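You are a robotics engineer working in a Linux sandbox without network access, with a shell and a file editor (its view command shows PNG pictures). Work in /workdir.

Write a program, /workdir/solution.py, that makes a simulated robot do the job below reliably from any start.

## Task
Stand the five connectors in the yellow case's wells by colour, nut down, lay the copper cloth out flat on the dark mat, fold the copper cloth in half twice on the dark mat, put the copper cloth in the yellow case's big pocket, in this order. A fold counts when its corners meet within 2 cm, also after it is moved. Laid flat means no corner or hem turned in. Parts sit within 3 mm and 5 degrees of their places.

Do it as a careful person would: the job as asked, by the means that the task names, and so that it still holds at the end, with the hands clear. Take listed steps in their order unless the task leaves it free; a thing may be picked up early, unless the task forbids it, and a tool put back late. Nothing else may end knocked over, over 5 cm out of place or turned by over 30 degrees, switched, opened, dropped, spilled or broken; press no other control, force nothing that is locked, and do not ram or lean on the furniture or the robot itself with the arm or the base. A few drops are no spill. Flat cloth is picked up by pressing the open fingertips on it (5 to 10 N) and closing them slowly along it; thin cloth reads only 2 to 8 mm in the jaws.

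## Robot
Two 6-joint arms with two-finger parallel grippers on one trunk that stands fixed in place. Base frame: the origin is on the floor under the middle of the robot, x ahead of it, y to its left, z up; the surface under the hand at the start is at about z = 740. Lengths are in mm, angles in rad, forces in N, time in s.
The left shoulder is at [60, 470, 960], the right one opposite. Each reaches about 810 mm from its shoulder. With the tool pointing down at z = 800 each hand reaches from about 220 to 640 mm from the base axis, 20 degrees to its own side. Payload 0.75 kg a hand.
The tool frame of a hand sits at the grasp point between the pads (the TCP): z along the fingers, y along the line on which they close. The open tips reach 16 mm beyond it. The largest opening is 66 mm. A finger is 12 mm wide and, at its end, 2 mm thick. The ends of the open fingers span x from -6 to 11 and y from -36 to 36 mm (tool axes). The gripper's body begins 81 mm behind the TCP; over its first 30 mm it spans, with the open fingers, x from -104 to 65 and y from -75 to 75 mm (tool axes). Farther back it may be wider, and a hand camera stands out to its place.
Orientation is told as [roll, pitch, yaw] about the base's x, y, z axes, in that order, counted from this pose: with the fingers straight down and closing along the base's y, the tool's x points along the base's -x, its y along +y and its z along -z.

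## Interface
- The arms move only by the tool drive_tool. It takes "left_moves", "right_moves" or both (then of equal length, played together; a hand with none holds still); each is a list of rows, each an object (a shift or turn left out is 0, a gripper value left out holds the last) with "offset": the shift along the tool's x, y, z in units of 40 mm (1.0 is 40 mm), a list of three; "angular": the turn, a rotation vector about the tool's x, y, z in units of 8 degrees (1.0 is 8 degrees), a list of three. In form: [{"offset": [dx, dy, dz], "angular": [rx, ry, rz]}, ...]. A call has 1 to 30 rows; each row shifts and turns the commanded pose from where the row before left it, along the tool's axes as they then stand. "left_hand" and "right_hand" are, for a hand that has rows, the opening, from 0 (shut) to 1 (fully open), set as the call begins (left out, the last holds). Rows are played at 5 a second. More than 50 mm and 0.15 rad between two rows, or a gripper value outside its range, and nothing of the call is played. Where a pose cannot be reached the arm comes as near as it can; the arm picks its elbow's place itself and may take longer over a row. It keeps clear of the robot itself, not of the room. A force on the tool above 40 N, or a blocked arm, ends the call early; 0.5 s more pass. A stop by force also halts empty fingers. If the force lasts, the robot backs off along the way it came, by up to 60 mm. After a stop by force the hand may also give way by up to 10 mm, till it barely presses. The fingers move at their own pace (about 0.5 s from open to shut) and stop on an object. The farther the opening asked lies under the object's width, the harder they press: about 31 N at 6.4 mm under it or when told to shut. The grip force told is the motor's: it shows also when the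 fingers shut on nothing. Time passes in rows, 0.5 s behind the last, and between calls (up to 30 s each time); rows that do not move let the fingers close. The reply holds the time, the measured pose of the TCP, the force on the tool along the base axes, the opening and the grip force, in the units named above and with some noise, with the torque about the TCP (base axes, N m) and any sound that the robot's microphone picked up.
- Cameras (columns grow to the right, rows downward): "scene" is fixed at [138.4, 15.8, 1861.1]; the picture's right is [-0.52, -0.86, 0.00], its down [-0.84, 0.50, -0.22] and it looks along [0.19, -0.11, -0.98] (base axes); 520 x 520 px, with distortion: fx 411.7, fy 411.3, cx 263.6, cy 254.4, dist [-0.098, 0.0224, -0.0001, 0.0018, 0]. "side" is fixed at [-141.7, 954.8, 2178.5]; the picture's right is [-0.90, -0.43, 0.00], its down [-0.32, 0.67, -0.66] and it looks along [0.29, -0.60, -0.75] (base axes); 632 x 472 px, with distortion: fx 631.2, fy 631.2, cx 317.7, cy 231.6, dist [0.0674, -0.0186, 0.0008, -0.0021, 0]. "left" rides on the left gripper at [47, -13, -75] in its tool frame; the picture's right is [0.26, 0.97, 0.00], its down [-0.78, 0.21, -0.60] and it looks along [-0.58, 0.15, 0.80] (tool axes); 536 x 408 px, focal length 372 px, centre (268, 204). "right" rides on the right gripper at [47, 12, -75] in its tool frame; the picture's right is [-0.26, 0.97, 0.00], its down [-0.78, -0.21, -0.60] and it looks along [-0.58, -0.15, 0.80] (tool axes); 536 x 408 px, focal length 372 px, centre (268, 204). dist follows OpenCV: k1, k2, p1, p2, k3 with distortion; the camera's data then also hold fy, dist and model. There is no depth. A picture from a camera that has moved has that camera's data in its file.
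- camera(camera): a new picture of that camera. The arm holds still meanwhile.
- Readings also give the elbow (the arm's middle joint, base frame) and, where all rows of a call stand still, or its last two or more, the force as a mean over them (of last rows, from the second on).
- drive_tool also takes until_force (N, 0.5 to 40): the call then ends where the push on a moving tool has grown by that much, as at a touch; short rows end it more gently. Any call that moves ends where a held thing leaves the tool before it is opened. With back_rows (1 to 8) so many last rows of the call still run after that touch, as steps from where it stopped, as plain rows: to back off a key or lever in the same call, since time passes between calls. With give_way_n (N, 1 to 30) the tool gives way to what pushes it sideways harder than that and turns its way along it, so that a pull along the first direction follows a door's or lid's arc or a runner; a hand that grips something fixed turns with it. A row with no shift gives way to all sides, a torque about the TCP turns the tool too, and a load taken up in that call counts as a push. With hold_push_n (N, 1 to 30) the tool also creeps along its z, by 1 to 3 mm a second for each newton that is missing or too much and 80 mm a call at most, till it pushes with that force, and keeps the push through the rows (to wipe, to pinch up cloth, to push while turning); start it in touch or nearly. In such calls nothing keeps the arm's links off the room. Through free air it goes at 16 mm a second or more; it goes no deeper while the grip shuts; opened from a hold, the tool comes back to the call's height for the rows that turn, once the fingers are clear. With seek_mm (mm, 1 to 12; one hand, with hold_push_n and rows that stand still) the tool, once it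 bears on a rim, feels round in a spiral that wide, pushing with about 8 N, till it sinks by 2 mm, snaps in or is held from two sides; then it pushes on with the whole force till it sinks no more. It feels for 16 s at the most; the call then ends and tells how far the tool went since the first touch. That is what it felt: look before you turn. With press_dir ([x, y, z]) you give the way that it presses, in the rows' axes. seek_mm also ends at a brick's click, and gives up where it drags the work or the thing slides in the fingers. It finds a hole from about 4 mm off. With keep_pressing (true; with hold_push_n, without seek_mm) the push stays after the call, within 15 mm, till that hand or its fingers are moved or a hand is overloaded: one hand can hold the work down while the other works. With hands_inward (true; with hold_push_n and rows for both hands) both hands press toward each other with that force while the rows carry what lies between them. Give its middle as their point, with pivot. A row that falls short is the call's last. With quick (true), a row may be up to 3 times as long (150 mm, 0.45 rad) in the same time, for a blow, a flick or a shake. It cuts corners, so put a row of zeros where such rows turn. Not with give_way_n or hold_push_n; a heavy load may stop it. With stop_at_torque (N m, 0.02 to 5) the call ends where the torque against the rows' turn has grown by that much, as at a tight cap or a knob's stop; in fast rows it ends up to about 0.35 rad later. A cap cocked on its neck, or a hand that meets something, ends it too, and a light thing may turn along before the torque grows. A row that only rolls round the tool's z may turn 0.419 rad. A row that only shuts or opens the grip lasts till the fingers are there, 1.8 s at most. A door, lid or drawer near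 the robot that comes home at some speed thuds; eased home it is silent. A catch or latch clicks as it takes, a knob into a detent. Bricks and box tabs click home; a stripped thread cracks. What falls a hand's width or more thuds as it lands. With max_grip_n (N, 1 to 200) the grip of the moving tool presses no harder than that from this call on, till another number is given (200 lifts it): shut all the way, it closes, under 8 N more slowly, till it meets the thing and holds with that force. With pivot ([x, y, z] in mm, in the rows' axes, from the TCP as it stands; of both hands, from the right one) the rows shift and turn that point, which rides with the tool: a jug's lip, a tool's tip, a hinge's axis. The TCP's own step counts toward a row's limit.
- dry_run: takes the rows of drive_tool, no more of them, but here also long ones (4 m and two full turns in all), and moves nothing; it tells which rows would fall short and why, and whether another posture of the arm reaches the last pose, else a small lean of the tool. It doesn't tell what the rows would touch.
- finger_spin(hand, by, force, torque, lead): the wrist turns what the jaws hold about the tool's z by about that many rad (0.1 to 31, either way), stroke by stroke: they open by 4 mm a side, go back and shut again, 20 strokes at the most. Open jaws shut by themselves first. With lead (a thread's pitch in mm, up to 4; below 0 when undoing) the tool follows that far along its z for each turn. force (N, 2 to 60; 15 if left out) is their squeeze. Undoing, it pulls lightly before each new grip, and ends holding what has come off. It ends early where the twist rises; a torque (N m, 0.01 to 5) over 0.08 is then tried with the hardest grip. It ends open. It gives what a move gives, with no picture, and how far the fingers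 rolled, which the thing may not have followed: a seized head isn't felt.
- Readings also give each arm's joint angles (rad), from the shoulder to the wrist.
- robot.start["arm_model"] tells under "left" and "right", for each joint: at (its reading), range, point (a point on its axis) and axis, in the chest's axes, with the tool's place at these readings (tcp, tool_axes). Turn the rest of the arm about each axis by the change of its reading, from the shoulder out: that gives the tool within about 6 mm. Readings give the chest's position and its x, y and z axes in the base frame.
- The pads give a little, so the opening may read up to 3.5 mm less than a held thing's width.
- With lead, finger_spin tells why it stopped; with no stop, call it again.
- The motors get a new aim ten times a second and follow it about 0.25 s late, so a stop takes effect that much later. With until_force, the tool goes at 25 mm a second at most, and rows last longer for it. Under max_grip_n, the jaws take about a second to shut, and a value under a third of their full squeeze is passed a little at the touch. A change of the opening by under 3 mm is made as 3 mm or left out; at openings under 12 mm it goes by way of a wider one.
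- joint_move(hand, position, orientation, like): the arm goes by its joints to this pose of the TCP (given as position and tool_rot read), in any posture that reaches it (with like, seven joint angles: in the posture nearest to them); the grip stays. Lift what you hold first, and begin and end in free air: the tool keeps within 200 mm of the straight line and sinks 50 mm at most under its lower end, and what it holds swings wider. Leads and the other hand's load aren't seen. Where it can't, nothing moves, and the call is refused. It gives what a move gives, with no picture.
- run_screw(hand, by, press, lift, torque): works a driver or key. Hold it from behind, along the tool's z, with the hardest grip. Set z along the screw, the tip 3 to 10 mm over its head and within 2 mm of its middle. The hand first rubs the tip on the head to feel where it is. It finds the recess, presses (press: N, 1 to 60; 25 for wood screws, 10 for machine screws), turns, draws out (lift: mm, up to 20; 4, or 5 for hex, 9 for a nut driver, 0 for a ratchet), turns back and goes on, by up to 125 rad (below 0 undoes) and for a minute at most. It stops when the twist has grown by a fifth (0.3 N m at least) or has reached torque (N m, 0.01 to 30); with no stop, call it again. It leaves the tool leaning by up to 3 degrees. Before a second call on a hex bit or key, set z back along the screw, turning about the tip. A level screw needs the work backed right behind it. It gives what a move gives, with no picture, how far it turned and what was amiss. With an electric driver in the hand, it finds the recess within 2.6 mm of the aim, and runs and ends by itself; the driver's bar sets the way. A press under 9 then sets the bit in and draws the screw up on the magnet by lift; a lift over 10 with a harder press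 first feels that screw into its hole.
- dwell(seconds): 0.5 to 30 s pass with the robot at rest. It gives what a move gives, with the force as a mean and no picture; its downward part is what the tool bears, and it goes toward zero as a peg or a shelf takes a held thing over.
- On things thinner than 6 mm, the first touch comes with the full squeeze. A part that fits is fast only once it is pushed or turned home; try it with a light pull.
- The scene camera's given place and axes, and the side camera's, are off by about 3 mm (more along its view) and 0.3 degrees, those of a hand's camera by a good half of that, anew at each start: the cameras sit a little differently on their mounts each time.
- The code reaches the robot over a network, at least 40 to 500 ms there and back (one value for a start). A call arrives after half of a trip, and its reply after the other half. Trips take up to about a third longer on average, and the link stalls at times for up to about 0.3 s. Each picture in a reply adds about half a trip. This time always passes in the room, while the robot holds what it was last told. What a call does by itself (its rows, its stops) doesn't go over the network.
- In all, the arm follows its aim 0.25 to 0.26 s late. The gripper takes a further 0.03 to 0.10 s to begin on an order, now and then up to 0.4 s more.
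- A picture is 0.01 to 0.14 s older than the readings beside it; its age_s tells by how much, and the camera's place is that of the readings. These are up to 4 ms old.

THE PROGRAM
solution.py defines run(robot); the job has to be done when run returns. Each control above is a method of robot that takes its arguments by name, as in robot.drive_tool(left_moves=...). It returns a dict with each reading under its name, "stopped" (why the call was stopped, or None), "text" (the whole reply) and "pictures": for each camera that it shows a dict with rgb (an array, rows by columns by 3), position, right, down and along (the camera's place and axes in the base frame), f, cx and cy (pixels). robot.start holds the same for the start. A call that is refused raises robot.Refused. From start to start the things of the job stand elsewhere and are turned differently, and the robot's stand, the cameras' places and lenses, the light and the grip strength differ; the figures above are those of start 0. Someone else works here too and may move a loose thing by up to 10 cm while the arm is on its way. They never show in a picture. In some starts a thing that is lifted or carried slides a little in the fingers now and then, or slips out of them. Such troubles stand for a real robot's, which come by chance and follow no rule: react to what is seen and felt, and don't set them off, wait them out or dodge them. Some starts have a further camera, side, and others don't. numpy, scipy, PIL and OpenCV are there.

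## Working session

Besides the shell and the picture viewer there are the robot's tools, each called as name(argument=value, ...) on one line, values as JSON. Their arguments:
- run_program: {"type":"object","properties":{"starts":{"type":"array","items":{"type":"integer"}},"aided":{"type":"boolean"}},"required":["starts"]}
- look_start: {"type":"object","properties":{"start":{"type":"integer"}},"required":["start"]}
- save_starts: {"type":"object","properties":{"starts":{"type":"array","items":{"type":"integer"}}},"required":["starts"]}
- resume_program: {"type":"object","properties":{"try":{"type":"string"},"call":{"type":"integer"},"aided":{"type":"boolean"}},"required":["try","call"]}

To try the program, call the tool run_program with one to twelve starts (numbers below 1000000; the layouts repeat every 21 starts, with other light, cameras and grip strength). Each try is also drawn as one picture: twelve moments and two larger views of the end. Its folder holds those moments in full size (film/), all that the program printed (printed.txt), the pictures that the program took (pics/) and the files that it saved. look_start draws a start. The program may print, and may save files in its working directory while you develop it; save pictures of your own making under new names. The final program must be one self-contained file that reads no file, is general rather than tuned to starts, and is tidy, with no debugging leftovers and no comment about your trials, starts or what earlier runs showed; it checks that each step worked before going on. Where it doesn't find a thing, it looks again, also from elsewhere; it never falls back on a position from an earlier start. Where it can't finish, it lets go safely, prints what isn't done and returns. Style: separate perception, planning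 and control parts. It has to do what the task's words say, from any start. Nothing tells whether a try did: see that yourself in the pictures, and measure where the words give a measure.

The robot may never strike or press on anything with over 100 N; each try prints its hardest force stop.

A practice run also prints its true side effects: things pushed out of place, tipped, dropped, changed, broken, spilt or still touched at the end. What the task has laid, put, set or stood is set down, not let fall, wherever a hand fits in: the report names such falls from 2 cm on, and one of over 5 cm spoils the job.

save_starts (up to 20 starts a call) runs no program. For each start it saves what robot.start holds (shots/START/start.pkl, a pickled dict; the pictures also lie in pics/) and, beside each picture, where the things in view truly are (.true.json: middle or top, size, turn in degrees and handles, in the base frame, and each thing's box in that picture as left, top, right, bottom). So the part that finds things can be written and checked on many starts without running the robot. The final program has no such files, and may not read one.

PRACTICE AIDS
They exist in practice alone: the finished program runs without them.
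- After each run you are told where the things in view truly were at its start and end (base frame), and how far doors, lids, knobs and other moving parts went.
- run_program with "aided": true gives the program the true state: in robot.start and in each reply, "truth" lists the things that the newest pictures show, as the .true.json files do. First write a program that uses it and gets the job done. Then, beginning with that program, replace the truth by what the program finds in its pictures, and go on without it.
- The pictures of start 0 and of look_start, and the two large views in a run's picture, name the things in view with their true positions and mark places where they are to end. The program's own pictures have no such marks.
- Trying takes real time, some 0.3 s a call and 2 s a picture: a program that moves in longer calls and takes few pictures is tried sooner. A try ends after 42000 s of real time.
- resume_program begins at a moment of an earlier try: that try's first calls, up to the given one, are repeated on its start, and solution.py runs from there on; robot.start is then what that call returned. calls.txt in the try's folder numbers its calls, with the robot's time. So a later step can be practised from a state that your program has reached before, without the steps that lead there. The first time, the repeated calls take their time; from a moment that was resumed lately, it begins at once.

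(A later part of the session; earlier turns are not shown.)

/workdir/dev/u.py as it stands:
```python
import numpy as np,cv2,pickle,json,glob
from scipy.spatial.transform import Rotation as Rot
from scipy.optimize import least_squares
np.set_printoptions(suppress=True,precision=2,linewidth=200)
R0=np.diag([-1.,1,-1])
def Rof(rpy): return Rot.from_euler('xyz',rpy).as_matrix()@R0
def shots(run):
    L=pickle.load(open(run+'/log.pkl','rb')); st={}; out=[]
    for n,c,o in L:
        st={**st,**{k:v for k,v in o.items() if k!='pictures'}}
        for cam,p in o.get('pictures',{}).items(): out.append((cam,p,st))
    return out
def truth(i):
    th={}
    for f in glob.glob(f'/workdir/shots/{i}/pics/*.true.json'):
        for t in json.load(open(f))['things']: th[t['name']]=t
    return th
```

```bash
cd /workdir; sed -n 120,270p src/20_vision.py; cat src/30_connectors.py
```

```text
    @staticmethod
    def box(half, z, count, *sides):
        along = np.linspace(0.04, 0.96, count)[:, None]
        corners = SQUARE * half
        ends = list(zip(corners, np.roll(corners, -1, 0)))
        points = np.vstack([a + along * (b - a) for a, b in ends])
        outward = np.repeat([-left_of(unit(b - a)) for a, b in ends], count, 0)
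        return Outline.level(at_height(points, z), outward, *sides)

    @staticmethod
    def circle(middle, radius, z, count, *sides):
        outward = way(np.arange(count) * 2 * np.pi / count).T
        return Outline.level(at_height(np.array(middle) + radius * outward, z), outward, *sides)

    def parts(self):
        return self.points, self.outward, self.along, self.inside, self.outside, self.rim

    def __add__(self, other):
        return Outline(*(np.concatenate(pair) for pair in zip(self.parts(), other.parts())))

    def __getitem__(self, which):
        return Outline(*(part[which] for part in self.parts()))

    def moved(self, transform):
        rotation = transform[:3, :3].T
        return Outline(moved(transform, self.points), self.outward @ rotation, self.along @ rotation,
                       *self.parts()[3:])

    def at(self, place):
        return self.moved(twist(np.r_[0, 0, place[2], place[:2], 0]))

    def usable(self, view):
        """False where a rim's own wall shows behind it, or a point lies behind the camera."""
        to_eye = view.eye - self.points
        facing = (to_eye * self.outward).sum(1) > -5
        return ~(self.rim & facing) & (to_eye @ view.frame[:3, 2] < -20)

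    def in_view(self, view, camera=None):
        """Pixels of the points, and the outward normals in the picture."""
        pixels = view.project(self.points, camera)
        along = view.project(self.points + self.along, camera) - pixels
        outward = view.project(self.points + self.outward, camera) - pixels
        normals = left_of(unit(along))
        return pixels, normals * np.sign((normals * outward).sum(1))[:, None]

    def find(self, view, reach, camera=None):
        """Searches across each edge. Gives which were found, their pixels and their normals."""
        pixels, normals = self.in_view(view, camera)
        steps = np.arange(-reach - 3, reach + 3.01, 0.5)
        line = pixels[:, None] + steps[None, :, None] * normals[:, None]
        colours = view.sample(view.rgb, line)
        slope = np.pad(norm(colours[:, 2:] - colours[:, :-2]), ((0, 0), (1, 1)))
        fits = np.pad(view.shows(line, self.inside[:, None])[:, :-10]
                      & view.shows(line, self.outside[:, None])[:, 10:], ((0, 0), (5, 5)))
        nearest = steps[np.where(fits, np.abs(steps), np.inf).argmin(1)]
        peak = np.where(fits & (np.abs(steps - nearest[:, None]) < 4), slope, -1).argmax(1)
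        window = np.clip(peak, 3, len(steps) - 4)[:, None] + np.arange(-3, 4)
        weights = np.take_along_axis(slope, window, 1)
        weights = np.maximum(weights - 0.3 * weights[:, 3:4], 0) + 1e-9
        shift = (weights * steps[window]).sum(1) / weights.sum(1)
        pixels = pixels + shift[:, None] * normals
        sharp = view.contrast(pixels - 2 * normals, pixels + 2 * normals) > LEAST_CONTRAST
        return fits.any(1) & sharp & self.usable(view), pixels, normals

    def agreeing(self, view):
        """Which of the points lie on an edge with their colours."""
        found, pixels, _ = self.find(view, 3)
        return found & (norm(pixels - view.project(self.points)) < 1.6)

    def shares(self, view, shifts, width):
        """For each shift, the share of points that then have their colours width mm to either side."""
        inner, outer = (view.project(self.points + side * self.outward + shifts[:, None])
                        for side in (-width, width))
        fits = view.shows(inner, self.inside) & view.shows(outer, self.outside)
        return (fits & (view.contrast(inner, outer) > 1.5 * LEAST_CONTRAST) & self.usable(view)).mean(1)

    def best_shift(self, view, reach, step):
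        """The level shift under which most points find their colours, and their share."""
        shifts = at_height(np.mgrid[-reach:reach + 0.1:step, -reach:reach + 0.1:step].reshape(2, -1).T, 0.0)
        shares = self.shares(view, shifts, step)
        return shifts[(shares - 1e-4 * norm(shifts)).argmax()], shares.max()


def case_outline():
    outline = Outline.box(CASE_HALF, CASE_RIM_Z, 30, any_of(YELLOW), any_of(WOOD, SLATE), True)
    for name, middle in WELLS.items():
        ring, foam = any_of(COLOUR[name]), any_of(SLATE, DARK)
        outline += Outline.circle(middle, RING_OUTER, RING_Z, 20, ring, foam)
        outline += Outline.circle(middle, RING_INNER, RING_Z, 12, foam, ring)
    return outline


MAT_OUTLINE = Outline.box(MAT_HALF, MAT_Z, 40, any_of(SLATE), any_of(WOOD))
CASE_OUTLINE = case_outline()


def fit_outline(view, model, start, spread, reaches):
    """Fits x so that model(x) = (outline, camera frame) lies on the picture's edges.

    Gives x and the matches (which points, their pixels, their normals), or None.
    """
    x = np.array(start, float)
    for reach in reaches:
        outline, camera = model(x)
        found, pixels, normals = outline.find(view, reach, camera)
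        if found.sum() < 15:
            return None
        slack = reach / 5

        def misses(y):
            outline, camera = model(y)
            off = view.project(outline.points[found], camera) - pixels[found]
            off = (off * normals[found]).sum(1) / slack
            return np.r_[0.5 * np.sign(off) * np.sqrt(np.log1p(off ** 2)), (y - start) / spread]

        x = least_squares(misses, x, x_scale=spread, max_nfev=15).x
    return x, (found, pixels[found], normals[found])


def best_camera_turn(view, outline, reach):
    """The turn of the camera, within reach, under which most of the outline finds its colours."""
    outline = outline[outline.usable(view)]
    pixels, normals = outline.in_view(view)
    rays = [view.rays(pixels + side * 5 * normals) for side in (-1, 1)]
    tilts = np.arange(-reach, reach + 1e-6, 0.9 * DEG)
    best, best_score = np.zeros(3), -np.inf
    for rotvec in itertools.product(tilts, tilts, np.linspace(-reach, reach, 5) * 0.6):
        camera = view.frame @ frame(turn(rotvec), np.zeros(3))
        inner, outer = (view.project(view.eye + 100 * r, camera) for r in rays)
        score = (view.shows(inner, outline.inside) & view.shows(outer, outline.outside)).sum()
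        if score - 40 * norm(rotvec) > best_score:
            best, best_score = np.array(rotvec), score - 40 * norm(rotvec)
    return best


def match_landmarks(view, outline, doubt):
    """Finds the landmarks' edges in a picture whose camera is known to within doubt (rad)."""
    start = np.r_[best_camera_turn(view, outline, doubt), 0, 0, 0]
    spread = np.array([0.05, 0.05, 0.05, 10, 10, 10])
    fit = fit_outline(view, lambda x: (outline, view.frame @ twist(x)), start, spread,
                      (20, 10, 5, 3))
    return fit and fit[1]


class Plan:
    """A grid of square cells on the table, for maps seen from above."""

    def __init__(self, low, high, cell):
        self.low, self.cell = np.array(low, float), cell
        xs, ys = (np.arange(a, b, cell) for a, b in zip(low, high))


# ======================================================================================
# Perception: the connectors
# ======================================================================================

ANY = none_of()
NUT = [(0, 10), (18, 10)]


class Connector:
    """A connector's shape, in a frame with its origin under the nut and z along it.

    body and cap are stacks of circles (height, radius): the coloured part and the metal end.
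    """

    # How far a fit may turn and shift it, in its own axes. Lying, its x points up.
    STANDING = np.array([1e-4, 1e-4, 1e-4, 10, 10, 1e-2])
    SEATED = np.array([0.01, 0.01, 1e-4, 0.7, 0.7, 10])
    HELD = np.array([0.008, 0.015, 1e-4, 1.0, 1.0, 3])
    LYING = np.array([0.3, 0.06, 1e-4, 1.0, 10, 10])

    def __init__(self, name, body, cap, grip_height, side_height):
        self.name, self.label = name, COLOUR[name]
        self.body, self.cap = np.array(body, float), cap
        self.grip_height, self.side_height = grip_height, side_height
        self.length = max(height for height, _ in body + cap)
        self.radius = self.body[:, 1].max()

    @staticmethod
    def upright(where):
        return where[2, 2] > 0.9

    def middle(self, where):
        return moved(where, self.side_height * UP)

    @staticmethod
    def silhouette(view, where, circles, count):
        """Points round a stack as the camera sees it, their ways outward and along, and its hull."""
        ring = way(np.arange(40) * np.pi / 20).T
        points = np.vstack([at_height(ring * radius, height) for height, radius in circles])
        pixels = view.project(moved(where, points)).astype(np.float32)
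        hull = cv2.convexHull(pixels, returnPoints=False)[:, 0]
        closed = np.r_[hull, hull[0]]
        steps = np.diff(pixels[closed], axis=0)
        run = np.r_[0, np.cumsum(norm(steps))]
        stations = (np.arange(count) + 0.5) / count * run[-1]
        rim = np.stack([np.interp(stations, run, points[closed, k]) for k in range(3)], 1)
        normals = -left_of(unit(steps[np.searchsorted(run, stations) - 1]))
        to_own = view.frame[:3, :2].T @ where[:3, :3]
        return rim, normals @ to_own, left_of(normals) @ to_own, pixels[hull]

    def outline(self, view, where):
        """The edges that show in this view, in the connector's own frame."""
        if self.label == WHITE:
            stacks = [(self.body, 60, any_of(WHITE, SLATE), ANY)]
        else:
            stacks = [(self.body, 60, any_of(self.label), none_of(self.label))]
        stacks += [(self.cap, 40, none_of(self.label), ANY)] if self.cap else []
        stacks += [] if self.upright(where) else [(NUT, 40, none_of(self.label), none_of(self.label))]
        stacks.sort(key=lambda stack: norm(moved(where, np.mean(stack[0], 0)[0] * UP) - view.eye))
        parts, nearer = [], []
        for circles, count, inside, outside in stacks:
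            *edges, hull = self.silhouette(view, where, circles, count)
            pixels = view.project(moved(where, edges[0]))
            free = [all(cv2.pointPolygonTest(other, tuple(p), True) < -2 for other in nearer) for p in pixels]
            parts.append(Outline(*edges, inside, outside)[np.array(free)])
            nearer.append(hull)
        return sum(parts[1:], parts[0])

    def fit(self, view, where, spread, reaches=(5, 3)):
        """Fits the connector's frame to the picture. Gives it and the share of edges that agree."""
        pivot = frame(np.eye(3), self.side_height * UP)
        outline = self.outline(view, where)

        def place(x):
            return where @ pivot @ twist(x) @ np.linalg.inv(pivot)

        fit = fit_outline(view, lambda x: (outline.moved(place(x)), view.frame), np.zeros(6),
                          spread, reaches)
        if not fit or not self.filled(view, place(fit[0])):
            return where, 0.0
        where = place(fit[0])
        return where, self.outline(view, where).moved(where).agreeing(view).mean()

    def filled(self, view, where):
        """Whether the inside of its body's picture shows its colour."""
        rim = self.silhouette(view, where, self.body, 24)[0]
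        inner = rim.mean(0) + np.linspace(0.2, 0.85, 5)[:, None, None] * (rim - rim.mean(0))
        pixels = view.project(moved(where, inner))
        own = view.shows(pixels, any_of(self.label)).mean()
        fitting = view.shows(pixels, any_of(self.label, WHITE, SLATE, DARK)).mean()
        return own > (0.15 if self.cap else 0.35) and fitting > 0.75

    def held(self, view, expected):
        """Its frame in the tool's, from the frame in which it was last seen there."""
        before = view.tool @ expected
        slides = np.arange(-12, 6.1, 0.5)[:, None] * UP
        best, best_share = before, 0.0
        for tilt in np.arange(-15, 16, 3) * DEG:
            pivot = frame(np.eye(3), (self.grip_height - 8) * UP)
            where = before @ pivot @ twist(np.r_[0, tilt, 0, 0, 0, 0]) @ np.linalg.inv(pivot)
            shares = self.outline(view, where).moved(where).shares(view, slides, 0.6)
            shares = shares - 0.004 * norm(slides) - 0.5 * abs(tilt)
            if shares.max() > best_share:
                best, best_share = frame(np.eye(3), slides[shares.argmax()]) @ where, shares.max()
        where, share = self.fit(view, best, self.HELD)
        return np.linalg.inv(view.tool) @ where, share

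    def patches(self, view):
        """Pixels in the middle of patches of this colour and about this width."""
        closing = np.ones((7, 7) if self.label == WHITE else (3, 3))
        mask = cv2.morphologyEx((view.labels == self.label).astype(np.uint8), cv2.MORPH_CLOSE, closing)
        depth = cv2.distanceTransform(np.pad(mask, 1), cv2.DIST_L2, 5)[1:-1, 1:-1]
        rows, columns = np.nonzero((depth == ndimage.maximum_filter(depth, 15)) & (depth > 1.3))
        pixels = np.c_[columns, rows]
        places = view.on_plane(pixels, CASE_RIM_Z)
        widths = depth[rows, columns] * ((places - view.eye) @ view.frame[:3, 2]) / view.focal[0]
        least = 0.55 if self.label == WHITE else 0.12
        fitting = (widths > least * self.radius) & (widths < 1.8 * self.radius) & BENCH.holds(places)
        kept = []
        for k in sorted(np.flatnonzero(fitting), key=lambda k: -widths[k]):
            if all(norm(places[k] - places[other]) > 15 for other in kept):
                kept.append(k)
        return pixels[kept[:6]]

    def guesses(self, view, pixel, mat, case):
        """Frames in which it could stand or lie behind that pixel, each with its search's reach."""
        height = self.body[:, 0].mean() if self.label == GREEN else self.side_height
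        for level in (TABLE_Z, RING_Z):
            for above in (height, self.radius):
                xy = view.on_plane(pixel, level + above)[:2]
                floor = support_z(xy, mat, case)
                if abs(floor - level) > 10 or norm(unplaced(case, xy) - (-110, 0)) > 420:
                    continue
                if above == height:
                    yield frame(np.eye(3), at_height(xy, floor)), 21
                    continue
                for angle in np.arange(0, 360, 12) * DEG:
                    axis = at_height(way(angle), 0.0)
                    axes = np.c_[UP, np.cross(axis, UP), axis]
                    yield frame(axes, at_height(xy, floor + above) - self.side_height * axis), 6 if self.cap else 12

    def find(self, view, mat, case):
        """Its frame, standing or lying about, and the share of its edges that show; or None."""
        found = []
        for pixel in self.patches(view):
            tried = {True: [], False: []}
            for where, reach in self.guesses(view, pixel, mat, case):
                shift, share = self.outline(view, where).moved(where).best_shift(view, reach, 1.5)
                tried[self.upright(where)].append((share, frame(np.eye(3), shift) @ where))
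            for upright, guesses in tried.items():
                for share, where in sorted(guesses, key=lambda guess: -guess[0])[:3]:
                    if share > 0.35:
                        found.append(self.fit(view, where, self.STANDING if upright else self.LYING))
        best = max(found, key=lambda fit: fit[1], default=(None, 0))
        return best if best[1] > 0.55 else None

    def in_well(self, view, well):
        """Its frame if it stands on the floor of the well at that place, else None."""
        where, share = self.fit(view, frame(np.eye(3), at_height(well, WELL_FLOOR_Z)), self.SEATED, (6, 4, 3))
        print("   well", self.name, where[:3, 3] - at_height(well, WELL_FLOOR_Z), "%.2f" % share)
        return where if share > 0.5 and abs(where[2, 3] - WELL_FLOOR_Z) < 4 else None


SLEEVE, PLUG_END = [(27.2, 10), (46, 10), (47, 9)], [(47, 8), (56.5, 8)]
CONNECTORS = {c.name: c for c in (
    Connector("white", [(30, 16), (56.6, 16)], [], 50, 44),
    Connector("blue", SLEEVE, PLUG_END, 48, 37),
    Connector("orange", SLEEVE, PLUG_END, 48, 37),
    Connector("red", SLEEVE, PLUG_END, 48, 37),
    Connector("green", [(18.7, 8.5), (40, 8.4), (76, 6), (79, 5.2), (80, 4)], [], 48, 35))}
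```

```bash
cd /workdir; cat src/70_seating.py; cd dev; cat build.py harness.py c4.py x4.py t22.py res.sh
```

```text
class Seating:
    """Stands the connectors in their wells with the right hand."""

    HAND = "right"
    CLEAR_Z = 842.0
    # Places to look from: offset in the case's frame, yaw (degrees).
    LOOKOUTS = [((-215, 50), 0), ((-200, -130), 0), ((-110, -190), -20), ((-170, -30), -60),
                ((-170, -30), 60), ((-230, 110), 50), ((-210, -220), -40), ((-20, -170), 20),
                ((-90, 20), 0), ((-150, 170), 20)]

    def __init__(self, job):
        self.job, self.rig, self.arm = job, job.rig, job.rig.arms[self.HAND]
        self.standing = {}
        self.seated = set()

    def well(self, connector):
        return placed(self.job.case, WELLS[connector.name])

    def posts(self, but):
        """What stands in the fingers' way, as rows of [x, y, top, radius]."""
        wall = placed(self.job.case, CASE_OUTLINE.points[CASE_OUTLINE.rim])
        posts = [[*point, 0.0] for point in wall]
        for name, other in CONNECTORS.items():
            if other is not but and name in self.seated:
                posts.append([*self.well(other), WELL_FLOOR_Z + other.length, other.radius])
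            elif other is not but and name in self.standing:
                posts.append([*self.standing[name][0], TABLE_Z + other.length, other.radius])
        return np.array(posts)

    def go_over(self, goal, **options):
        """Goes to a pose above everything on the table, rising first."""
        now = self.rig.pose(self.HAND)
        if self.rig.glide({self.HAND: [raised(now, max(0, min(goal[2], 900) - now[2])), goal]}, rest=1, **options):
            raise Setback("the hand was stopped on its way")

    def seat_seen(self, view, connector):
        """Whether the picture shows the connector standing on the floor of its well."""
        aim = frame(np.eye(3), at_height(self.well(connector), WELL_FLOOR_Z))
        where, share = connector.fit(view, aim, connector.SEATED, (6, 4, 3))
        print("   seat", connector.name, where[:3, 3] - aim[:3, 3], where[:2, 2] / DEG, share, connector.filled(view, where))
        return share > 0.5 and norm(where[:3, 3] - aim[:3, 3]) < 6 and connector.filled(view, where) > 0.8

    def look_round(self):
        """Looks from one place after another till all loose connectors are found."""
        self.standing = {}
        for offset, yaw in self.LOOKOUTS:
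            goal = self.arm.reaching(placed(self.job.case, offset), 980, yaw * DEG)
            if goal is None:
                continue
            self.go_over(goal, pace=45, gaps={self.HAND: FULL_GAP})
            view = self.rig.look(self.HAND)
            for name in set(CONNECTORS) - self.seated:
                found = CONNECTORS[name].find_standing(view, self.job.case)
                if found and found[1] > self.standing.get(name, (None, 0))[1]:
                    self.standing[name] = found
            if len(self.standing) + len(self.seated) == len(CONNECTORS):
                break
        print("standing", self.standing)

    def spot(self, connector):
        """Looks again at a standing connector and gives its place."""
        found = connector.find_standing(self.rig.look(self.HAND), self.job.case)
        if not found:
            raise Setback(f"the {connector.name} connector is not where it was")
        self.standing[connector.name] = found
        return found[0]

    def pick_up(self, connector):
        """Grips the standing connector. Gives its frame in the tool's."""
        rig, hand, gap = self.rig, self.HAND, 2 * connector.radius + 18
        xy, z = self.standing[connector.name][0], TABLE_Z + connector.grip_height
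        for _ in range(4):
            grip = roomy_pose(self.arm, xy, z, gap, self.posts(connector), self.arm.bearing(xy))
            if grip is None:
                raise Setback(f"the {connector.name} connector is out of reach")
            self.go_over(raised(grip, self.CLEAR_Z + TIP + 10 - z), pace=40, gaps={hand: FULL_GAP})
            xy = self.spot(connector)
            if norm(xy - grip[:2]) < 6:
                break
        over_top = connector.length + TIP + 12 - connector.grip_height
        grip[:2] = xy
        rig.glide({hand: [raised(grip, over_top + 10)]}, pace=12, gaps={hand: gap}, heed=0.5)
        rig.descend({hand: grip}, [over_top])
        xy = self.spot(connector)
        if norm(xy - grip[:2]) > 6:
            raise Setback(f"the {connector.name} connector has been moved")
        grip[:2] = xy
        rig.descend({hand: grip}, np.linspace(over_top, 0, 5)[1:])
        print("  grip", connector.name, "yaw %.0f room %.0f" % (grip[3] / DEG, finger_room(grip, gap, self.posts(connector))), (rig.pose(hand) - grip)[:3])
        rig.still([hand], 4, gaps={hand: 0})
        tool = rig.tool(hand)
        held = frame(np.linalg.inv(tool[:3, :3]) @ turn(grip[3] * UP), moved(np.linalg.inv(tool), at_height(xy, TABLE_Z)))
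        held[1, 3] = 0
        del self.standing[connector.name]
        return self.held_frame(connector, rig.look(hand), held)

    def held_frame(self, connector, view, expected):
        """Where the connector now sits in the tool's frame."""
        if self.rig.gap(self.HAND) < connector.radius:
            raise Setback(f"the {connector.name} connector is not in the fingers")
        where, share = connector.fit(view, view.tool @ expected, connector.HELD, (25, 12, 6, 3))
        held = np.linalg.inv(view.tool) @ where
        print("   held", held[:3, 3], held[:2, 2] / DEG, "was", expected[:3, 3], "share %.2f" % share, "gap", self.rig.gap(self.HAND))
        return held if share > 0.35 else expected

    def over_well(self, connector, held, yaw):
        """The hand's pose that has the nut upright at the mouth of the well."""
        mouth = frame(turn(yaw * UP), at_height(self.well(connector), RING_Z))
        return pose_of(mouth @ np.linalg.inv(held), yaw)

    def depth(self, held):
        return RING_Z - (self.rig.tool(self.HAND) @ held)[2, 3]

    def aim_at_well(self, connector, held):
        """Looks at the well and the connector. Gives its frame in the tool's, or None if the case is gone."""
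        view = self.rig.look(self.HAND)
        held = self.held_frame(connector, view, held)
        case = case_near(view, self.job.case)
        if case is None:
            return None
        print("   case", placed(case, WELLS[connector.name]) - self.well(connector), (case[2] - self.job.case[2]) / DEG)
        self.job.case = case
        return held

    def put_in(self, connector, held):
        """Carries the connector to its well and lowers it to the floor."""
        rig, hand, gap = self.rig, self.HAND, 2 * connector.radius + 12
        for attempt in range(6):
            z = WELL_FLOOR_Z + connector.grip_height
            room = roomy_pose(self.arm, self.well(connector), z, gap, self.posts(connector), rig.pose(hand)[3])
            if room is None:
                raise Setback("the wells are out of reach")
            self.go_over(raised(self.over_well(connector, held, room[3]), self.CLEAR_Z - RING_Z), pace=25)
            for heights in ([], [34, 26, 19], [13, 8, 3]):
                rig.descend({hand: self.over_well(connector, held, room[3])}, heights)
                seen = self.aim_at_well(connector, held)
                if seen is None:
                    break
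                held = seen
            if seen is None:
                self.go_over(raised(rig.pose(hand), 60))
                self.job.find_landmarks()
                continue
            mouth = self.over_well(connector, held, room[3])
            print("  mouth", (rig.pose(hand) - mouth)[:3], (rig.pose(hand) - mouth)[3:] / DEG)
            rig.descend({hand: mouth}, [-3])
            print("  in", (rig.pose(hand) - mouth)[:3], rig.force(hand))
            if self.press_home(held):
                rig.still([hand], 3, gaps={hand: gap})
                return
        raise Setback(f"the {connector.name} connector does not go into its well")

    def press_home(self, held):
        """Pushes down lightly till the nut sinks no more. Gives whether it is on the well's floor."""
        depth, stalls = self.depth(held), 0
        for _ in range(8):
            self.rig.still([self.HAND], 5, hold_push_n=5)
            before, depth = depth, self.depth(held)
            print("   push depth %.1f" % depth, self.rig.force(self.HAND))
            stalls = stalls + 1 if depth - before < 1 else 0
            if stalls >= (1 if depth > 19 else 2):
                break
        return depth > 17

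    def seat(self, connector):
        self.put_in(connector, self.pick_up(connector))
        now = self.rig.pose(self.HAND)
        self.rig.glide({self.HAND: [raised(now, 25), raised(now, self.CLEAR_Z + TIP + 10 - now[2])]}, pace=12, rest=1)
        if self.seat_seen(self.rig.look(self.HAND), connector):
            self.seated.add(connector.name)
        else:
            raise Setback(f"the {connector.name} connector does not stand in its well")

    def run(self):
        """Gives the names of the connectors that could not be seated."""
        self.look_round()
        for _ in range(12):
            waiting = [c for name, c in CONNECTORS.items() if name in self.standing]
            if not waiting:
                break
            try:
                self.seat(waiting[0])
            except Setback as setback:
                print("SETBACK", setback)
                self.look_round()
        return sorted(set(CONNECTORS) - self.seated)
import sys,glob,pickle,base64,zlib
# build.py a.py,b.py [run call]...
src=''.join(open(f).read() for f in sorted(glob.glob('/workdir/src/*.py')))
if len(sys.argv)>1:
    st={}
    for run,c in zip(sys.argv[2::2],sys.argv[3::2]):
        st[run,int(c)]=base64.b64encode(zlib.compress(pickle.load(open(f'/workdir/runs/{run}/log.pkl','rb'))['check'][int(c)])).decode()
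    src+=open('/workdir/dev/harness.py').read()+f'\nSTATES={st!r}\n'+''.join(open(f).read() for f in sys.argv[1].split(','))
compile(src,'solution.py','exec')
open('/workdir/solution.py','w').write(src)


# ---- development harness
import pickle, base64, zlib, traceback
np.set_printoptions(suppress=True, precision=2, linewidth=200)
import builtins, io
OUT = []
def print(*a):
    f = io.StringIO(); builtins.print(*a, file=f); OUT.append(f.getvalue())
VIEWS = []; NCALL = [0]; CHECK = {}
_call, _look = Rig.call, Rig.look
def call(self, control, **a):
    r = _call(self, control, **a); NCALL[0] += 1
    if r.get("stopped"): print("  [%d] stopped:" % NCALL[0], r["stopped"])
    odd = [l for l in r.get("text", "").split("\n") if l != "taken" and not any(l.startswith(k) for k in ("clock", "left_", "right_", "chest", "left joints allow", "right joints allow"))]
    if odd: print("  [%d] text:" % NCALL[0], odd)
    snapshot(); return r
def look(self, camera):
    v = _look(self, camera)
    VIEWS.append(dict(call=NCALL[0], camera=camera, frame=v.frame, tool=v.tool, joints=v.joints, tone=v.tone, gap=getattr(v, 'gap', None), truth=self.readings.get("truth"),
                      poses={h: self.pose(h) for h in HANDS}, gaps={h: self.gap(h) for h in HANDS}))
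    return v
Rig.call, Rig.look = call, look
JOB = [None]; FROM = [None]
def snapshot():
    j = JOB[0]
    if j is None: return
    r = j.rig
    CHECK[NCALL[0]] = pickle.dumps(dict(job={k: v for k, v in j.__dict__.items() if isinstance(v, (np.ndarray, int, float, str, bool, tuple, type(None)))},
        rig={k: v for k, v in r.__dict__.items() if k not in ("robot", "arms", "aims")}, errors={h: r.arms[h].errors for h in HANDS}))
def cloth_truth(j):
    for t in j.rig.readings.get("truth") or []:
        if t["name"] == "copper cloth": return t
def tell(j, tag=""):
    t = cloth_truth(j)
    print("[%d] %s" % (NCALL[0], tag), "t=%.0f" % j.rig.readings["clock"], "gaps", j.rig.gap("left"), j.rig.gap("right"),
          t and (np.array(t["own_corners"]).astype(int).tolist(), t["lies_open"], t["top_z"]))
class _Start:
    def __init__(s, r): s.start = r
def run(robot):
    if STATES:
        sts = [(k, pickle.loads(zlib.decompress(base64.b64decode(v)))) for k, v in STATES.items()]
        key, st = min(sts, key=lambda s: abs(s[1]["rig"]["readings"]["clock"] - robot.start["clock"]) + 50 * np.abs(np.subtract(s[1]["rig"]["readings"]["left_joint angles"], robot.start["left_joint angles"])).sum())
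        STATE_CALL = key[1]; FROM[0] = key; print("resumed", key, st["rig"]["readings"]["clock"], robot.start["clock"])
        job = Job(_Start(st["rig"]["readings"])); job.rig.robot = robot
        job.__dict__.update(st["job"]); job.rig.__dict__.update(st["rig"]); NCALL[0] = STATE_CALL
        for h in HANDS: job.rig.arms[h].errors = st["errors"][h]
    else:
        job = Job(robot)
    JOB[0] = job
    try:
        experiment(job)
    except Exception:
        builtins.print('EXCEPTION')
        print("".join(l for l in traceback.format_exc().splitlines(True) if "^^" not in l and "~~" not in l)[-600:])
    finally:
        pickle.dump(dict(views=VIEWS, check=CHECK), open("log.pkl", "wb"))
        open("log.txt", "w").write("".join(OUT))

def _fmt(a):
    if isinstance(a,Tip): return 'Tip(%s,%d,f%.0f)'%(a.xy.round().astype(int).tolist(),heading(a.outward)/DEG,a.flaw)
    if isinstance(a,dict): return '{'+' '.join(k[0]+':'+_fmt(v) for k,v in a.items())+'}'
    if isinstance(a,(Shape,list)): return ''
    if isinstance(a,np.ndarray): return str(a.round().astype(int).tolist())
    return '%.2f'%a if isinstance(a,float) else str(a)
SUM=[]
def _wrap(cls,name,after=None,short=None):
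    f=getattr(cls,name)
    def g(self,*a,**k):
        if short: print('[%d] %s'%(NCALL[0],name.upper()),*[_fmt(x) for x in a]); SUM.append(short)
        try: r=f(self,*a,**k)
        except Setback as e:
            if short: print('   SETBACK',e); SUM.append('!')
            raise
        if after: after(self,r,*a,**k)
        return r
    setattr(cls,name,g)
def _shape(self,shape):
    t=cloth_truth(self.job); F=shape.frame(); ends=shape.ends()
    c=np.array(t['own_corners']) if t else np.zeros((4,3))
    print('[%d] SHAPE %.3f/%s'%(NCALL[0],shape.share,t and t['lies_open']),'len %.0f h %.0f'%(norm(ends[0].xy-ends[1].xy),shape.apex(ends)[1]),'true',c.astype(int).tolist())
    if shape.share>.68 or isinstance(self,Folding): print('      frame',F.round().astype(int).tolist(),side_lengths(F).round().astype(int).tolist(),[_fmt(d) for d in shape.dents(6)])
    SUM.append('%d'%(100*t['lies_open']) if t else '?')
    if isinstance(self,Folding) and t:
        D=norm(c[:,None]-c[None]); Dxy=norm(c[:,None,:2]-c[None,:,:2])
        if t['lies_open']>.4: m=lambda D:np.sort(D,1)[:,1].max()
        else: m=lambda D:D.max()
        print('      MEET xy %.0f xyz %.0f'%(m(Dxy),m(D))); SUM.append('(%.0f/%.0f)'%(m(Dxy),m(D)))
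def _pinch(self,r,poses,gap,push):
    print('   pinch %d'%gap,[(h[0],(self.rig.pose(h)-p)[:3].round().astype(int).tolist(),'yaw %.0f lean %.0f'%(p[3]/DEG,norm(p[4:])/DEG),self.rig.gap(h)) for h,p in poses.items()])
def _release(self,r,targets,*a,**k):
    if isinstance(self,Folding): print('   released',_fmt(targets))
_wrap(Handling,'shape',_shape); _wrap(Handling,'pinch',_pinch); _wrap(Handling,'release',_release)
for n,s in (('drag_out','D'),('stretch_diagonal','S'),('lay_by_edge','L'),('brush','B')): _wrap(Spreading,n,short=s)
for n,s in (('fold_once','F1'),('fold_again','F2'),('stow','W')): _wrap(Folding,n,short=s)

def corners_now(job):
    t=cloth_truth(job)
    return np.array(t['own_corners'],float) if t else None
def I(a): return str(np.rint(a).astype(int).tolist()).replace(' ','')
def trace(self,tag,hands=HANDS,allc=False):
    c=None
    for h in hands:
        self.rig.look(h); c2=corners_now(self.job); c=c if c2 is None else c2
    if c is None: print('   [%d] %s no truth'%(NCALL[0],tag)); return
    out=[]
    for h in hands:
        T=self.rig.tool(h); d=norm(c-self.tips(h)); k=np.argsort(d)
        o=self.spots[h].outward; s=np.sign(T[:2,1]@o); g=self.rig.gap(h)
        f=[moved(T,np.array([0,sg*s*g/2,TIP])) for sg in (-1,1)]
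        rel=lambda p:I([(p[:2]-self.spots[h].xy)@o,(p[:2]-self.spots[h].xy)@left_of(o),p[2]-742])
        out.append('%s g%.1f in%s out%s tip %s'%(h[0],g,rel(f[0]),rel(f[1]),' '.join('%d%s'%(j,rel(c[j])) for j in sorted(k) if d[j]<75)))
    print('   [%d] %s t%.0f'%(NCALL[0],tag,self.rig.readings['clock']),' | '.join(out),I(c) if allc else '')
    return c
def down(F,spots,depth,tilt,gap,push,refine=True,leans={}):
    rig=F.rig; F.spots=spots
    F.hover(F.pinch_poses(spots,depth,tilt,0,leans),FULL_GAP)
    if refine:
        for h in spots: spots[h]=tip_near(rig.look(h),spots[h],744,30) or spots[h]
    poses=F.pinch_poses(spots,depth,tilt,0,leans)
    rig.descend({hand: p - np.r_[11 * p[4:], 0, 0, 0, 0] for hand, p in poses.items()}, [36, 22, 10], gaps=dict.fromkeys(poses, gap))
    rig.still(poses,5,hold_push_n=push)
    for h,p in poses.items(): F.yaws[h]=p[3]
    return poses
def rot2(a,v): return placed(np.r_[0,0,a],v)
def shut(F,hands,push,speed,follow=1.0,delay=0):
    rig=F.rig; rows={}; n=int(max(rig.gap(h) for h in hands)/speed*5)+6
    for h in hands:
        inward=-np.sign(rig.tool(h)[:2,1]@F.spots[h].outward)
        run=np.clip((np.arange(n+1)-delay)*speed/10,0,(rig.gap(h)-3)/2)*follow
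        rows[h]=[np.r_[0,0,0,0,inward*d,0] for d in np.diff(run)]
    rig.drive(rows,gaps=dict.fromkeys(hands,0),hold_push_n=push,max_grip_n=7.8)
    g=[rig.gap(h) for h in hands]
    rig.still(hands,3,gaps=dict.fromkeys(hands,0),hold_push_n=push,max_grip_n=25)
    print('   gaps',g,[rig.gap(h) for h in hands])
def carry_over(self, targets, turns, leans=None, lead=None, taut=10, h0=13):
    starts = {hand: self.tips(hand)[:2] for hand in targets}
    ends = {hand: tip.xy - self.blades[hand] * tip.outward for hand, tip in targets.items()}
    hem=unit(ends['left']-ends['right']); apart=norm(starts['left']-starts['right'])+taut
    print('   apart %.0f planned %.0f'%(apart,norm(ends['left']-ends['right'])))
    mid=ends[lead]-SIDE[lead]*hem*apart/2 if lead else (ends['left']+ends['right'])/2
    ends={h:mid+SIDE[h]*hem*apart/2 for h in HANDS}
    wide={h:starts[h]+SIDE[h]*hem*taut/2 for h in HANDS}
    span = np.mean([norm(ends[hand] - starts[hand]) for hand in targets])
    lean0={h:self.rig.pose(h)[4:] for h in HANDS}
    def lean(share):
        if leans: return leans
        return {h:rot2(turns[h]*min(1,1.3*share),lean0[h])-0.4*min(1,1.3*share)*targets[h].outward for h in HANDS}
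    def station(share, height):
        return self.station({hand: wide[hand] + share * (ends[hand] - wide[hand]) for hand in targets},
                            height, {hand: turns[hand] * min(1.0, 1.3 * share) for hand in targets}, lean(share))
    self.carry([station(s,r*span+4) for s,r in ((0.03, 0.05),(0.25, 0.27),(0.5, 0.42))], pace=16)
    self.carry([station(s,r*span+4) for s,r in ((0.72, 0.30),(0.9, 0.16),(0.99,0.10))], pace=16)
    self.spots=targets
    low=station(1,h0)
    self.rig.descend(low,[14,6,0])
    trace(self,'low')
    self.rig.still(HANDS,2,gaps=dict.fromkeys(HANDS,13))
    def out(run,height):
        o={}
        for h in HANDS:
            d=targets[h].outward
            r=np.clip(EASY_REACH+10 - norm(ends[h] - self.arms[h].shoulder[:2]), 0, run)
            o.update(self.station({h:ends[h]+r*d},height,turns,lean(1)))
        return o
    self.rig.descend(out(12,h0),[0]); self.rig.descend(out(26,h0),[0])
    self.move([out(42,h0+3),out(50,h0+50)],pace=10,gaps=dict.fromkeys(HANDS,13))
    self.rig.still(HANDS,1,gaps=dict.fromkeys(HANDS,66))
    return trace(self,'away')
def nudge(F,places,shifts,push=3,pace=1.5):
    rig=F.rig; P={h:F.arms[h].reaching(xy,F.floor(h)+3,F.arms[h].bearing(xy)) for h,xy in places.items()}
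    F.hover(P,0); rig.descend(P,[25,10]); rig.still(P,4,hold_push_n=push); trace(F,'pressed',list(P))
    n=int(max(norm(s) for s in shifts.values())/pace)+1
    rig.drive({h:[np.r_[0,0,0,rig.tool(h)[:3,:3].T@at_height(shifts[h],0.)/n]]*n+[np.zeros(6)]*2 for h in P},hold_push_n=push); trace(F,'dragged',list(P))
    rig.glide({h:[raised(rig.pose(h),20),raised(rig.pose(h),55)] for h in P},pace=12); rig.still(P,1,gaps=dict.fromkeys(P,66))
    return trace(F,'lifted',list(P))
def down(F,spots,depth,tilt,gap,push,refine=True,leans={},bias=0):
    rig=F.rig; F.spots=spots
    poses=F.pinch_poses(spots,depth,tilt,bias,leans)
    F.hover(poses,FULL_GAP)
    def again(slack):
        for h in spots:
            seen=tip_near(rig.look(h),spots[h],744,slack) if refine else None
            if seen:
                print('     seen',h[0],I(seen.xy-spots[h].xy)); poses[h][:2]+=seen.xy-spots[h].xy; spots[h]=seen
    again(30)
    rig.descend(poses, [36, 22, 13], gaps=dict.fromkeys(poses, gap))
    again(12)
    for k in range(4):
        miss={h:(rig.pose(h)-p)[:3] for h,p in poses.items()}
        print('     miss',{h[0]:I(m) for h,m in miss.items()})
        if k and max(norm(m[:2]) for m in miss.values())<2.5: break
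        rig.descend(poses,[10-k])
    rig.descend(poses,[3,-2])
    rig.still(poses,5,hold_push_n=push)
    print('     touch',{h[0]:I((rig.pose(h)-p)[:3]) for h,p in poses.items()})
    for h,p in poses.items(): F.yaws[h]=p[3]
    return poses
from lib import *
# dry plan of the folds with a fake rig; hand to hand room
st=state('030_start10',253)
rd=st['rig']['readings']
SPH=np.array([(0,0,-5,10),(0,0,-50,26),(-3,55,-98,32),(-3,-55,-98,32),(-3,0,-98,36),(-92,0,-112,33),(-55,0,-135,18),(52,0,-85,20),(0,0,-150,35),(0,0,-200,38)],float)
def room(a,b):
    A,B=moved(frame_of(a),SPH[:,:3]),moved(frame_of(b),SPH[:,:3]); D=norm(A[:,None]-B[None])-SPH[:,3][:,None]-SPH[:,3][None]
    return D.min(),np.unravel_index(D.argmin(),D.shape)
class FakeRig:
    def __init__(s):
        s.arms={h:Arm(rd['arm_model'][h],np.array(rd['chest position'])) for h in HANDS}; s.P=dict(PARK); s.g=dict.fromkeys(HANDS,2.); s.worst=(999,); s.log=[]; s.q={}
    def pose(s,h): return s.P[h]
    def tool(s,h): return frame_of(s.P[h])
    def gap(s,h): return 2.
    def look(s,c): return None
    def glide(s,paths,**k):
        n=len(next(iter(paths.values()))); worst=(999,); bad=0; jump=0
        for i in range(n):
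            a=dict(s.P)
            for t in np.linspace(0,1,9)[1:]:
                for h in paths:
                    s.P[h]=a[h]+t*(paths[h][i]-a[h]); q=s.arms[h].joints_for(s.P[h],0.0); bad+=q is None
                    if q is not None:
                        if h in s.q: jump=max(jump,np.abs(q-s.q[h]).max())
                        s.q[h]=q
                r=room(s.P['left'],s.P['right']); worst=min(worst,(round(r[0]),tuple(map(int,r[1])),i))
        s.log.append((worst,bad,round(jump/DEG),[np.round(s.q[h][3:5],2).tolist() for h in paths],{h[0]:(s.P[h][:3].round().astype(int).tolist(),(s.P[h][3:]/DEG).round().astype(int).tolist()) for h in paths}))
    def descend(s,goals,heights,**k): s.glide({h:[raised(g,z) for z in heights] for h,g in goals.items()})
    def still(s,*a,**k): pass
    def drive(s,*a,**k): pass
import lib; lib.tip_near=lambda v,tip,z,s:tip
for f in [a for a in sys.argv[1:] if a.endswith('.py')]:
    exec(open(f).read(),lib.__dict__); lib.trace=lambda *a,**k:None; lib.print=lambda *a,**k:None; lib.NCALL=[0]; lib.VAR.update(follow=1,taut=10,height=8,ybias=1.5)
def rect(c,w,h,a): 
    P=placed(np.r_[c,a*DEG],SQUARE*(w/2,h/2)); return Shape(np.vstack([np.linspace(a,b,200,endpoint=False) for a,b in zip(P,np.roll(P,-1,0))]))
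for mat,a in (((430,-30),0),((480,-80),5),((480,20),-5)):
    class J: pass
    j=J(); j.rig=FakeRig(); j.mat=np.r_[mat,0.]; j.case=j.mat+(5,-345,0); j.touch=np.array([2.,2.]); c=cloth_place(j.mat)
    F=Folding(j); S=Spreading(j)
    sq=rect(c,322,322,a); cs=sq.corners()
    for name,f in (('F1',lambda:F.fold_once(sq)),('F2',lambda:F.fold_again(rect(c-(80,0),163,324,a))),('W',lambda:F.stow(rect((c[0]-80,-65),163,163,a))),
                   ('Lfar',lambda:S.lay_by_edge({'left':cs[2],'right':cs[1]},sq)),('Lnear',lambda:S.lay_by_edge({'left':cs[3],'right':cs[0]},sq)),
                   ('D',lambda:S.drag_out(Tip((390,175),(-1,-1)),rect((450,280),200,200,0))),('S',lambda:S.stretch_diagonal({'left':Tip((400,380),(0,1)),'right':Tip((400,-80),(0,-1))}))):
        j.rig.P=dict(PARK); j.rig.log=[]; j.rig.q={}
        try: f()
        except Setback as e: print('SETBACK',e)
        L=j.rig.log; print(mat,a,name,'room',min(l[0] for l in L),'bad',[l[1] for l in L],'jump',[l[2] for l in L])
        if name in sys.argv[1:]:
            for l in L: print('    ',l)
#!/bin/bash
date; cd /workdir/runs; R=$(ls | tail -1); echo $R; cat $R/log.txt | grep -v "text: \['stopped" | sed 's/, /,/g'; cd ../dev; python3 t25.py $R ${1:-5} ${2:-0} ${3:-9999} $4
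```

```bash
cd /workdir/dev; sed -n 1,150p src_v1/80_cloth.py | grep -n -A14 "def turn_to\|def release\|def hover\|def take" ; cat lib.py e17.py t25.py
```

```text
46:    def hover(self, poses, gap):
47-        """Brings the hands to 55 mm above these poses."""
48-        over = {hand: self.arms[hand].reaching(p[:2], 880, p[3], p[4:]) for hand, p in poses.items()}
49-        near = all(norm(self.rig.pose(hand)[:2] - p[:2]) < 60 for hand, p in poses.items())
50-        self.move([over] * (not near) + [{hand: raised(p, 55) for hand, p in poses.items()}],
51-                  pace=45, gaps=dict.fromkeys(poses, gap), rest=1, max_grip_n=25)
52-
53-    def pinch_poses(self, spots, depth, tilt, bias, leans):
54-        poses = {hand: pinch_pose(self.arms[hand], tip, self.floor(hand, tip.xy), depth, tilt, bias, leans.get(hand, 0.0))
55-                 for hand, tip in spots.items()}
56-        if any(p is None for p in poses.values()):
57-            raise Setback("a corner is out of reach")
58-        return poses
59-
60:    def take(self, spots, pinches=ONE_LAYER, as_given=False, bias=0.0, leans=None):
61-        """Pinches a tip with each hand: the outer finger pushes it in, and it stands up between the pads.
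62-
63-        The hands' cameras confirm the tips and, unless they are to be taken as given, refine them.
64-        """
65-        spots, waiting = dict(spots), list(spots)
66-        for gap, depth, push, tilt in pinches:
67-            def planned():
68-                return self.pinch_poses({hand: spots[hand] for hand in waiting}, depth, tilt, bias, leans or {})
69-
70-            self.hover(planned(), FULL_GAP)
71-            for hand in waiting:
72-                tip = spots[hand]
73-                seen = tip_near(self.rig.look(hand), tip, self.floor(hand, tip.xy), 45 if as_given else 22)
74-                if seen is None:
--
109:    def release(self, targets, turns, leans=None, height=20.0):
110-        """Lets the held tips unroll onto the targets from a little above, so that they get no crease."""
111-        leans = leans or {hand: -0.35 * tip.outward for hand, tip in targets.items()}
112-        places = {hand: tip.xy - (self.blades[hand] + 0.35 * height) * tip.outward for hand, tip in targets.items()}
113-        low = self.station(places, height, turns, leans)
114-        self.rig.descend(low, [7, 0])
115-        self.rig.still(targets, 1, gaps=dict.fromkeys(targets, 26))
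116-        away = {}
117-        for hand, tip in targets.items():
118-            run = np.clip(EASY_REACH - norm(places[hand] - self.arms[hand].shoulder[:2]), 0, 32)
119-            away.update(self.station({hand: places[hand] + run * tip.outward}, height + 8, turns, leans))
120-        self.move([away, {hand: raised(p, 50) for hand, p in away.items()}], pace=12)
121-
122:    def turn_to(self, hand, tip, outward):
123-        """The turn that points the finger which was outside the tip along outward."""
124-        outer = left_of(way(self.yaws[hand]))
125-        outer = outer * np.sign(outer @ tip.outward)
126-        return wrap(heading(outward) - heading(outer))
127-
128-    def let_go(self):
129-        """Lowers whatever the hands still hold to the mat, and opens them."""
130-        holding = [hand for hand in HANDS if self.holds(hand)]
131-        places = {hand: self.tips(hand)[:2] for hand in holding}
132-        if any(self.tips(hand)[2] > MAT_Z + 40 for hand in holding):
133-            middle = np.mean(list(places.values()), 0)
134-            shift = np.clip((420, self.job.mat[1] / 2) - middle, -400, 400)
135-            turns = dict.fromkeys(holding, 0.0)
136-            places = {hand: xy + shift for hand, xy in places.items()}
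import glob,json,pickle,time,sys,os
exec(''.join(open(f).read() for f in sorted(glob.glob('/workdir/src/*.py'))))
from u import truth
np.set_printoptions(suppress=True,precision=2,linewidth=200)
def views(run,only=None):
    run='/workdir/runs/'+run; V=pickle.load(open(run+'/log.pkl','rb'))['views']
    fs=[f for f in sorted(glob.glob(run+'/pics/*.png'),key=lambda f:int(os.path.basename(f).split('_')[0])) if not os.path.basename(f).startswith('000')][-len(V):]
    out=[]
    for f,d in zip(fs,V):
        assert d['camera'] in f,(f,d['camera'])
        if only and not only(d): continue
        p=json.load(open(f[:-4]+'.json')); p['rgb']=cv2.imread(f)[:,:,::-1]; v=View(p,d['tone']); v.frame=d['frame']; v.tool=d['tool']; v.joints=d['joints']; v.gap=d['gap']; v.info=d; v.file=f; v.call=d['call']; v.camera=d['camera']; out.append(v)
    return out
def state(run,call):
    return pickle.loads(pickle.load(open('/workdir/runs/'+run+'/log.pkl','rb'))['check'][call])
def sheet(ims,cols,name='a'):
    ims=[i if i.ndim==3 else np.dstack([i]*3) for i in ims]; ims=[np.clip(i,0,255).astype(np.uint8) for i in ims]
    H=max(i.shape[0] for i in ims)+2;W=max(i.shape[1] for i in ims)+2
    ims=[np.pad(i,((0,H-i.shape[0]),(0,W-i.shape[1]),(0,0))) for i in ims]
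    while len(ims)%cols: ims.append(np.zeros((H,W,3),np.uint8))
    cv2.imwrite(f'/workdir/pics/{name}.png',np.vstack([np.hstack(ims[i:i+cols]) for i in range(0,len(ims),cols)])[:,:,::-1])
def txt(im,s,xy=(3,13)):
    im=np.ascontiguousarray(np.clip(im,0,255).astype(np.uint8)); cv2.putText(im,str(s),xy,0,.45,(255,255,0),1); return im
def ortho(v,plan,z=742):
    return v.sample(v.rgb,v.project(at_height(plan.xy,z)))
def up(im): return np.ascontiguousarray(np.swapaxes(im,0,1)[::-1,::-1])
PAL=np.array([(70,80,100),(150,110,60),(230,200,0),(255,0,0),(255,130,0),(0,60,255),(0,200,0),(255,160,170),(255,255,255),(0,0,0),(90,0,90)],np.uint8)
def crop(im,px,r,s=1):
    o=cv2.getRectSubPix(np.clip(im,0,255).astype(np.uint8),(2*r,2*r),tuple(float(a) for a in px)); return cv2.resize(o,None,fx=s,fy=s,interpolation=cv2.INTER_NEAREST)
def overlay(v,o,r=75,s=3,centre=None):
    px=v.project(o.points); c=np.rint(px.mean(0) if centre is None else centre); im=crop(v.rgb*1.4,c-.5,r,s); ok=o.agreeing(v)
    for p,k in zip(px,ok): cv2.circle(im,tuple(np.rint((p-c+r+.5)*s-.5).astype(int)),1,(0,255,255) if k else (255,0,255),-1)
    return im
def experiment(job):
    try:
        rng=np.random.default_rng(int(1e3*np.abs(job.rig.readings['left_wrist_force']).sum()+1e4*np.abs(job.rig.readings['right_wrist_force']).sum()))
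        VAR.update(follow=1.0,taut=10,height=float(rng.choice([8,13])),ybias=float(rng.choice([0,1.5])))
        print(VAR); SUM.append('h%d y%d'%(VAR['height'],VAR['ybias']))
        if not STATES: job.survey()
        print('mat',job.mat,'case',job.case)
        S=Spreading(job); S.MOST_STEPS=6; F=Folding(job)
        try: shape=S.run()
        except Setback as e:
            shape=S.shape()
            if shape.share<.9: raise
        F.fold_once(shape); shape=F.shape(); F.fold_again(shape); shape=F.shape(); F.stow(shape); job.rig.look('right'); F.shape()
    finally: builtins.print(*SUM)
from lib import *
# t25.py run|- cols [lo hi] : all pictures of a run in one sheet
run=sys.argv[1] if sys.argv[1]!='-' else sorted(os.listdir('/workdir/runs'))[-1]
lo=int(sys.argv[3]) if len(sys.argv)>3 else 0; hi=int(sys.argv[4]) if len(sys.argv)>4 else 9999
ims=[]
for v in views(run,lambda d:lo<=d['call']<=hi):
    im=np.clip(v.rgb*1.35,0,255).astype(np.uint8).copy()
    if v.camera in HANDS: im=cv2.resize(im[:360,50:490],(330,270),interpolation=cv2.INTER_AREA)
    elif v.camera=='scene':
        pl=Plan((215,-490 if 'w' in sys.argv[5:] else -270),(655,50 if 'w' in sys.argv[5:] else 270),1.63); im=np.clip(ortho(v,pl)*1.5,0,255).astype(np.uint8)
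        t=[t for t in v.info['truth'] or [] if 'cloth' in t['name']]
        for k in (t[0]['own_corners'] if t else []): cv2.circle(im,tuple(np.rint(pl.to_cells(v.on_plane(v.project(np.array(k,float)),742))).astype(int)),2,(0,255,0),1)
        im=up(im)
    else:
        c=v.project(np.array([400.,-330 if 'w' in sys.argv[5:] else -10,800])); im=cv2.resize(cv2.getRectSubPix(im,(165,135),tuple(map(float,c))),None,fx=2,fy=2,interpolation=cv2.INTER_CUBIC)
    ims.append(txt(im,'%s %d'%(v.camera,v.call)))
sheet(ims,int(sys.argv[2]))
```

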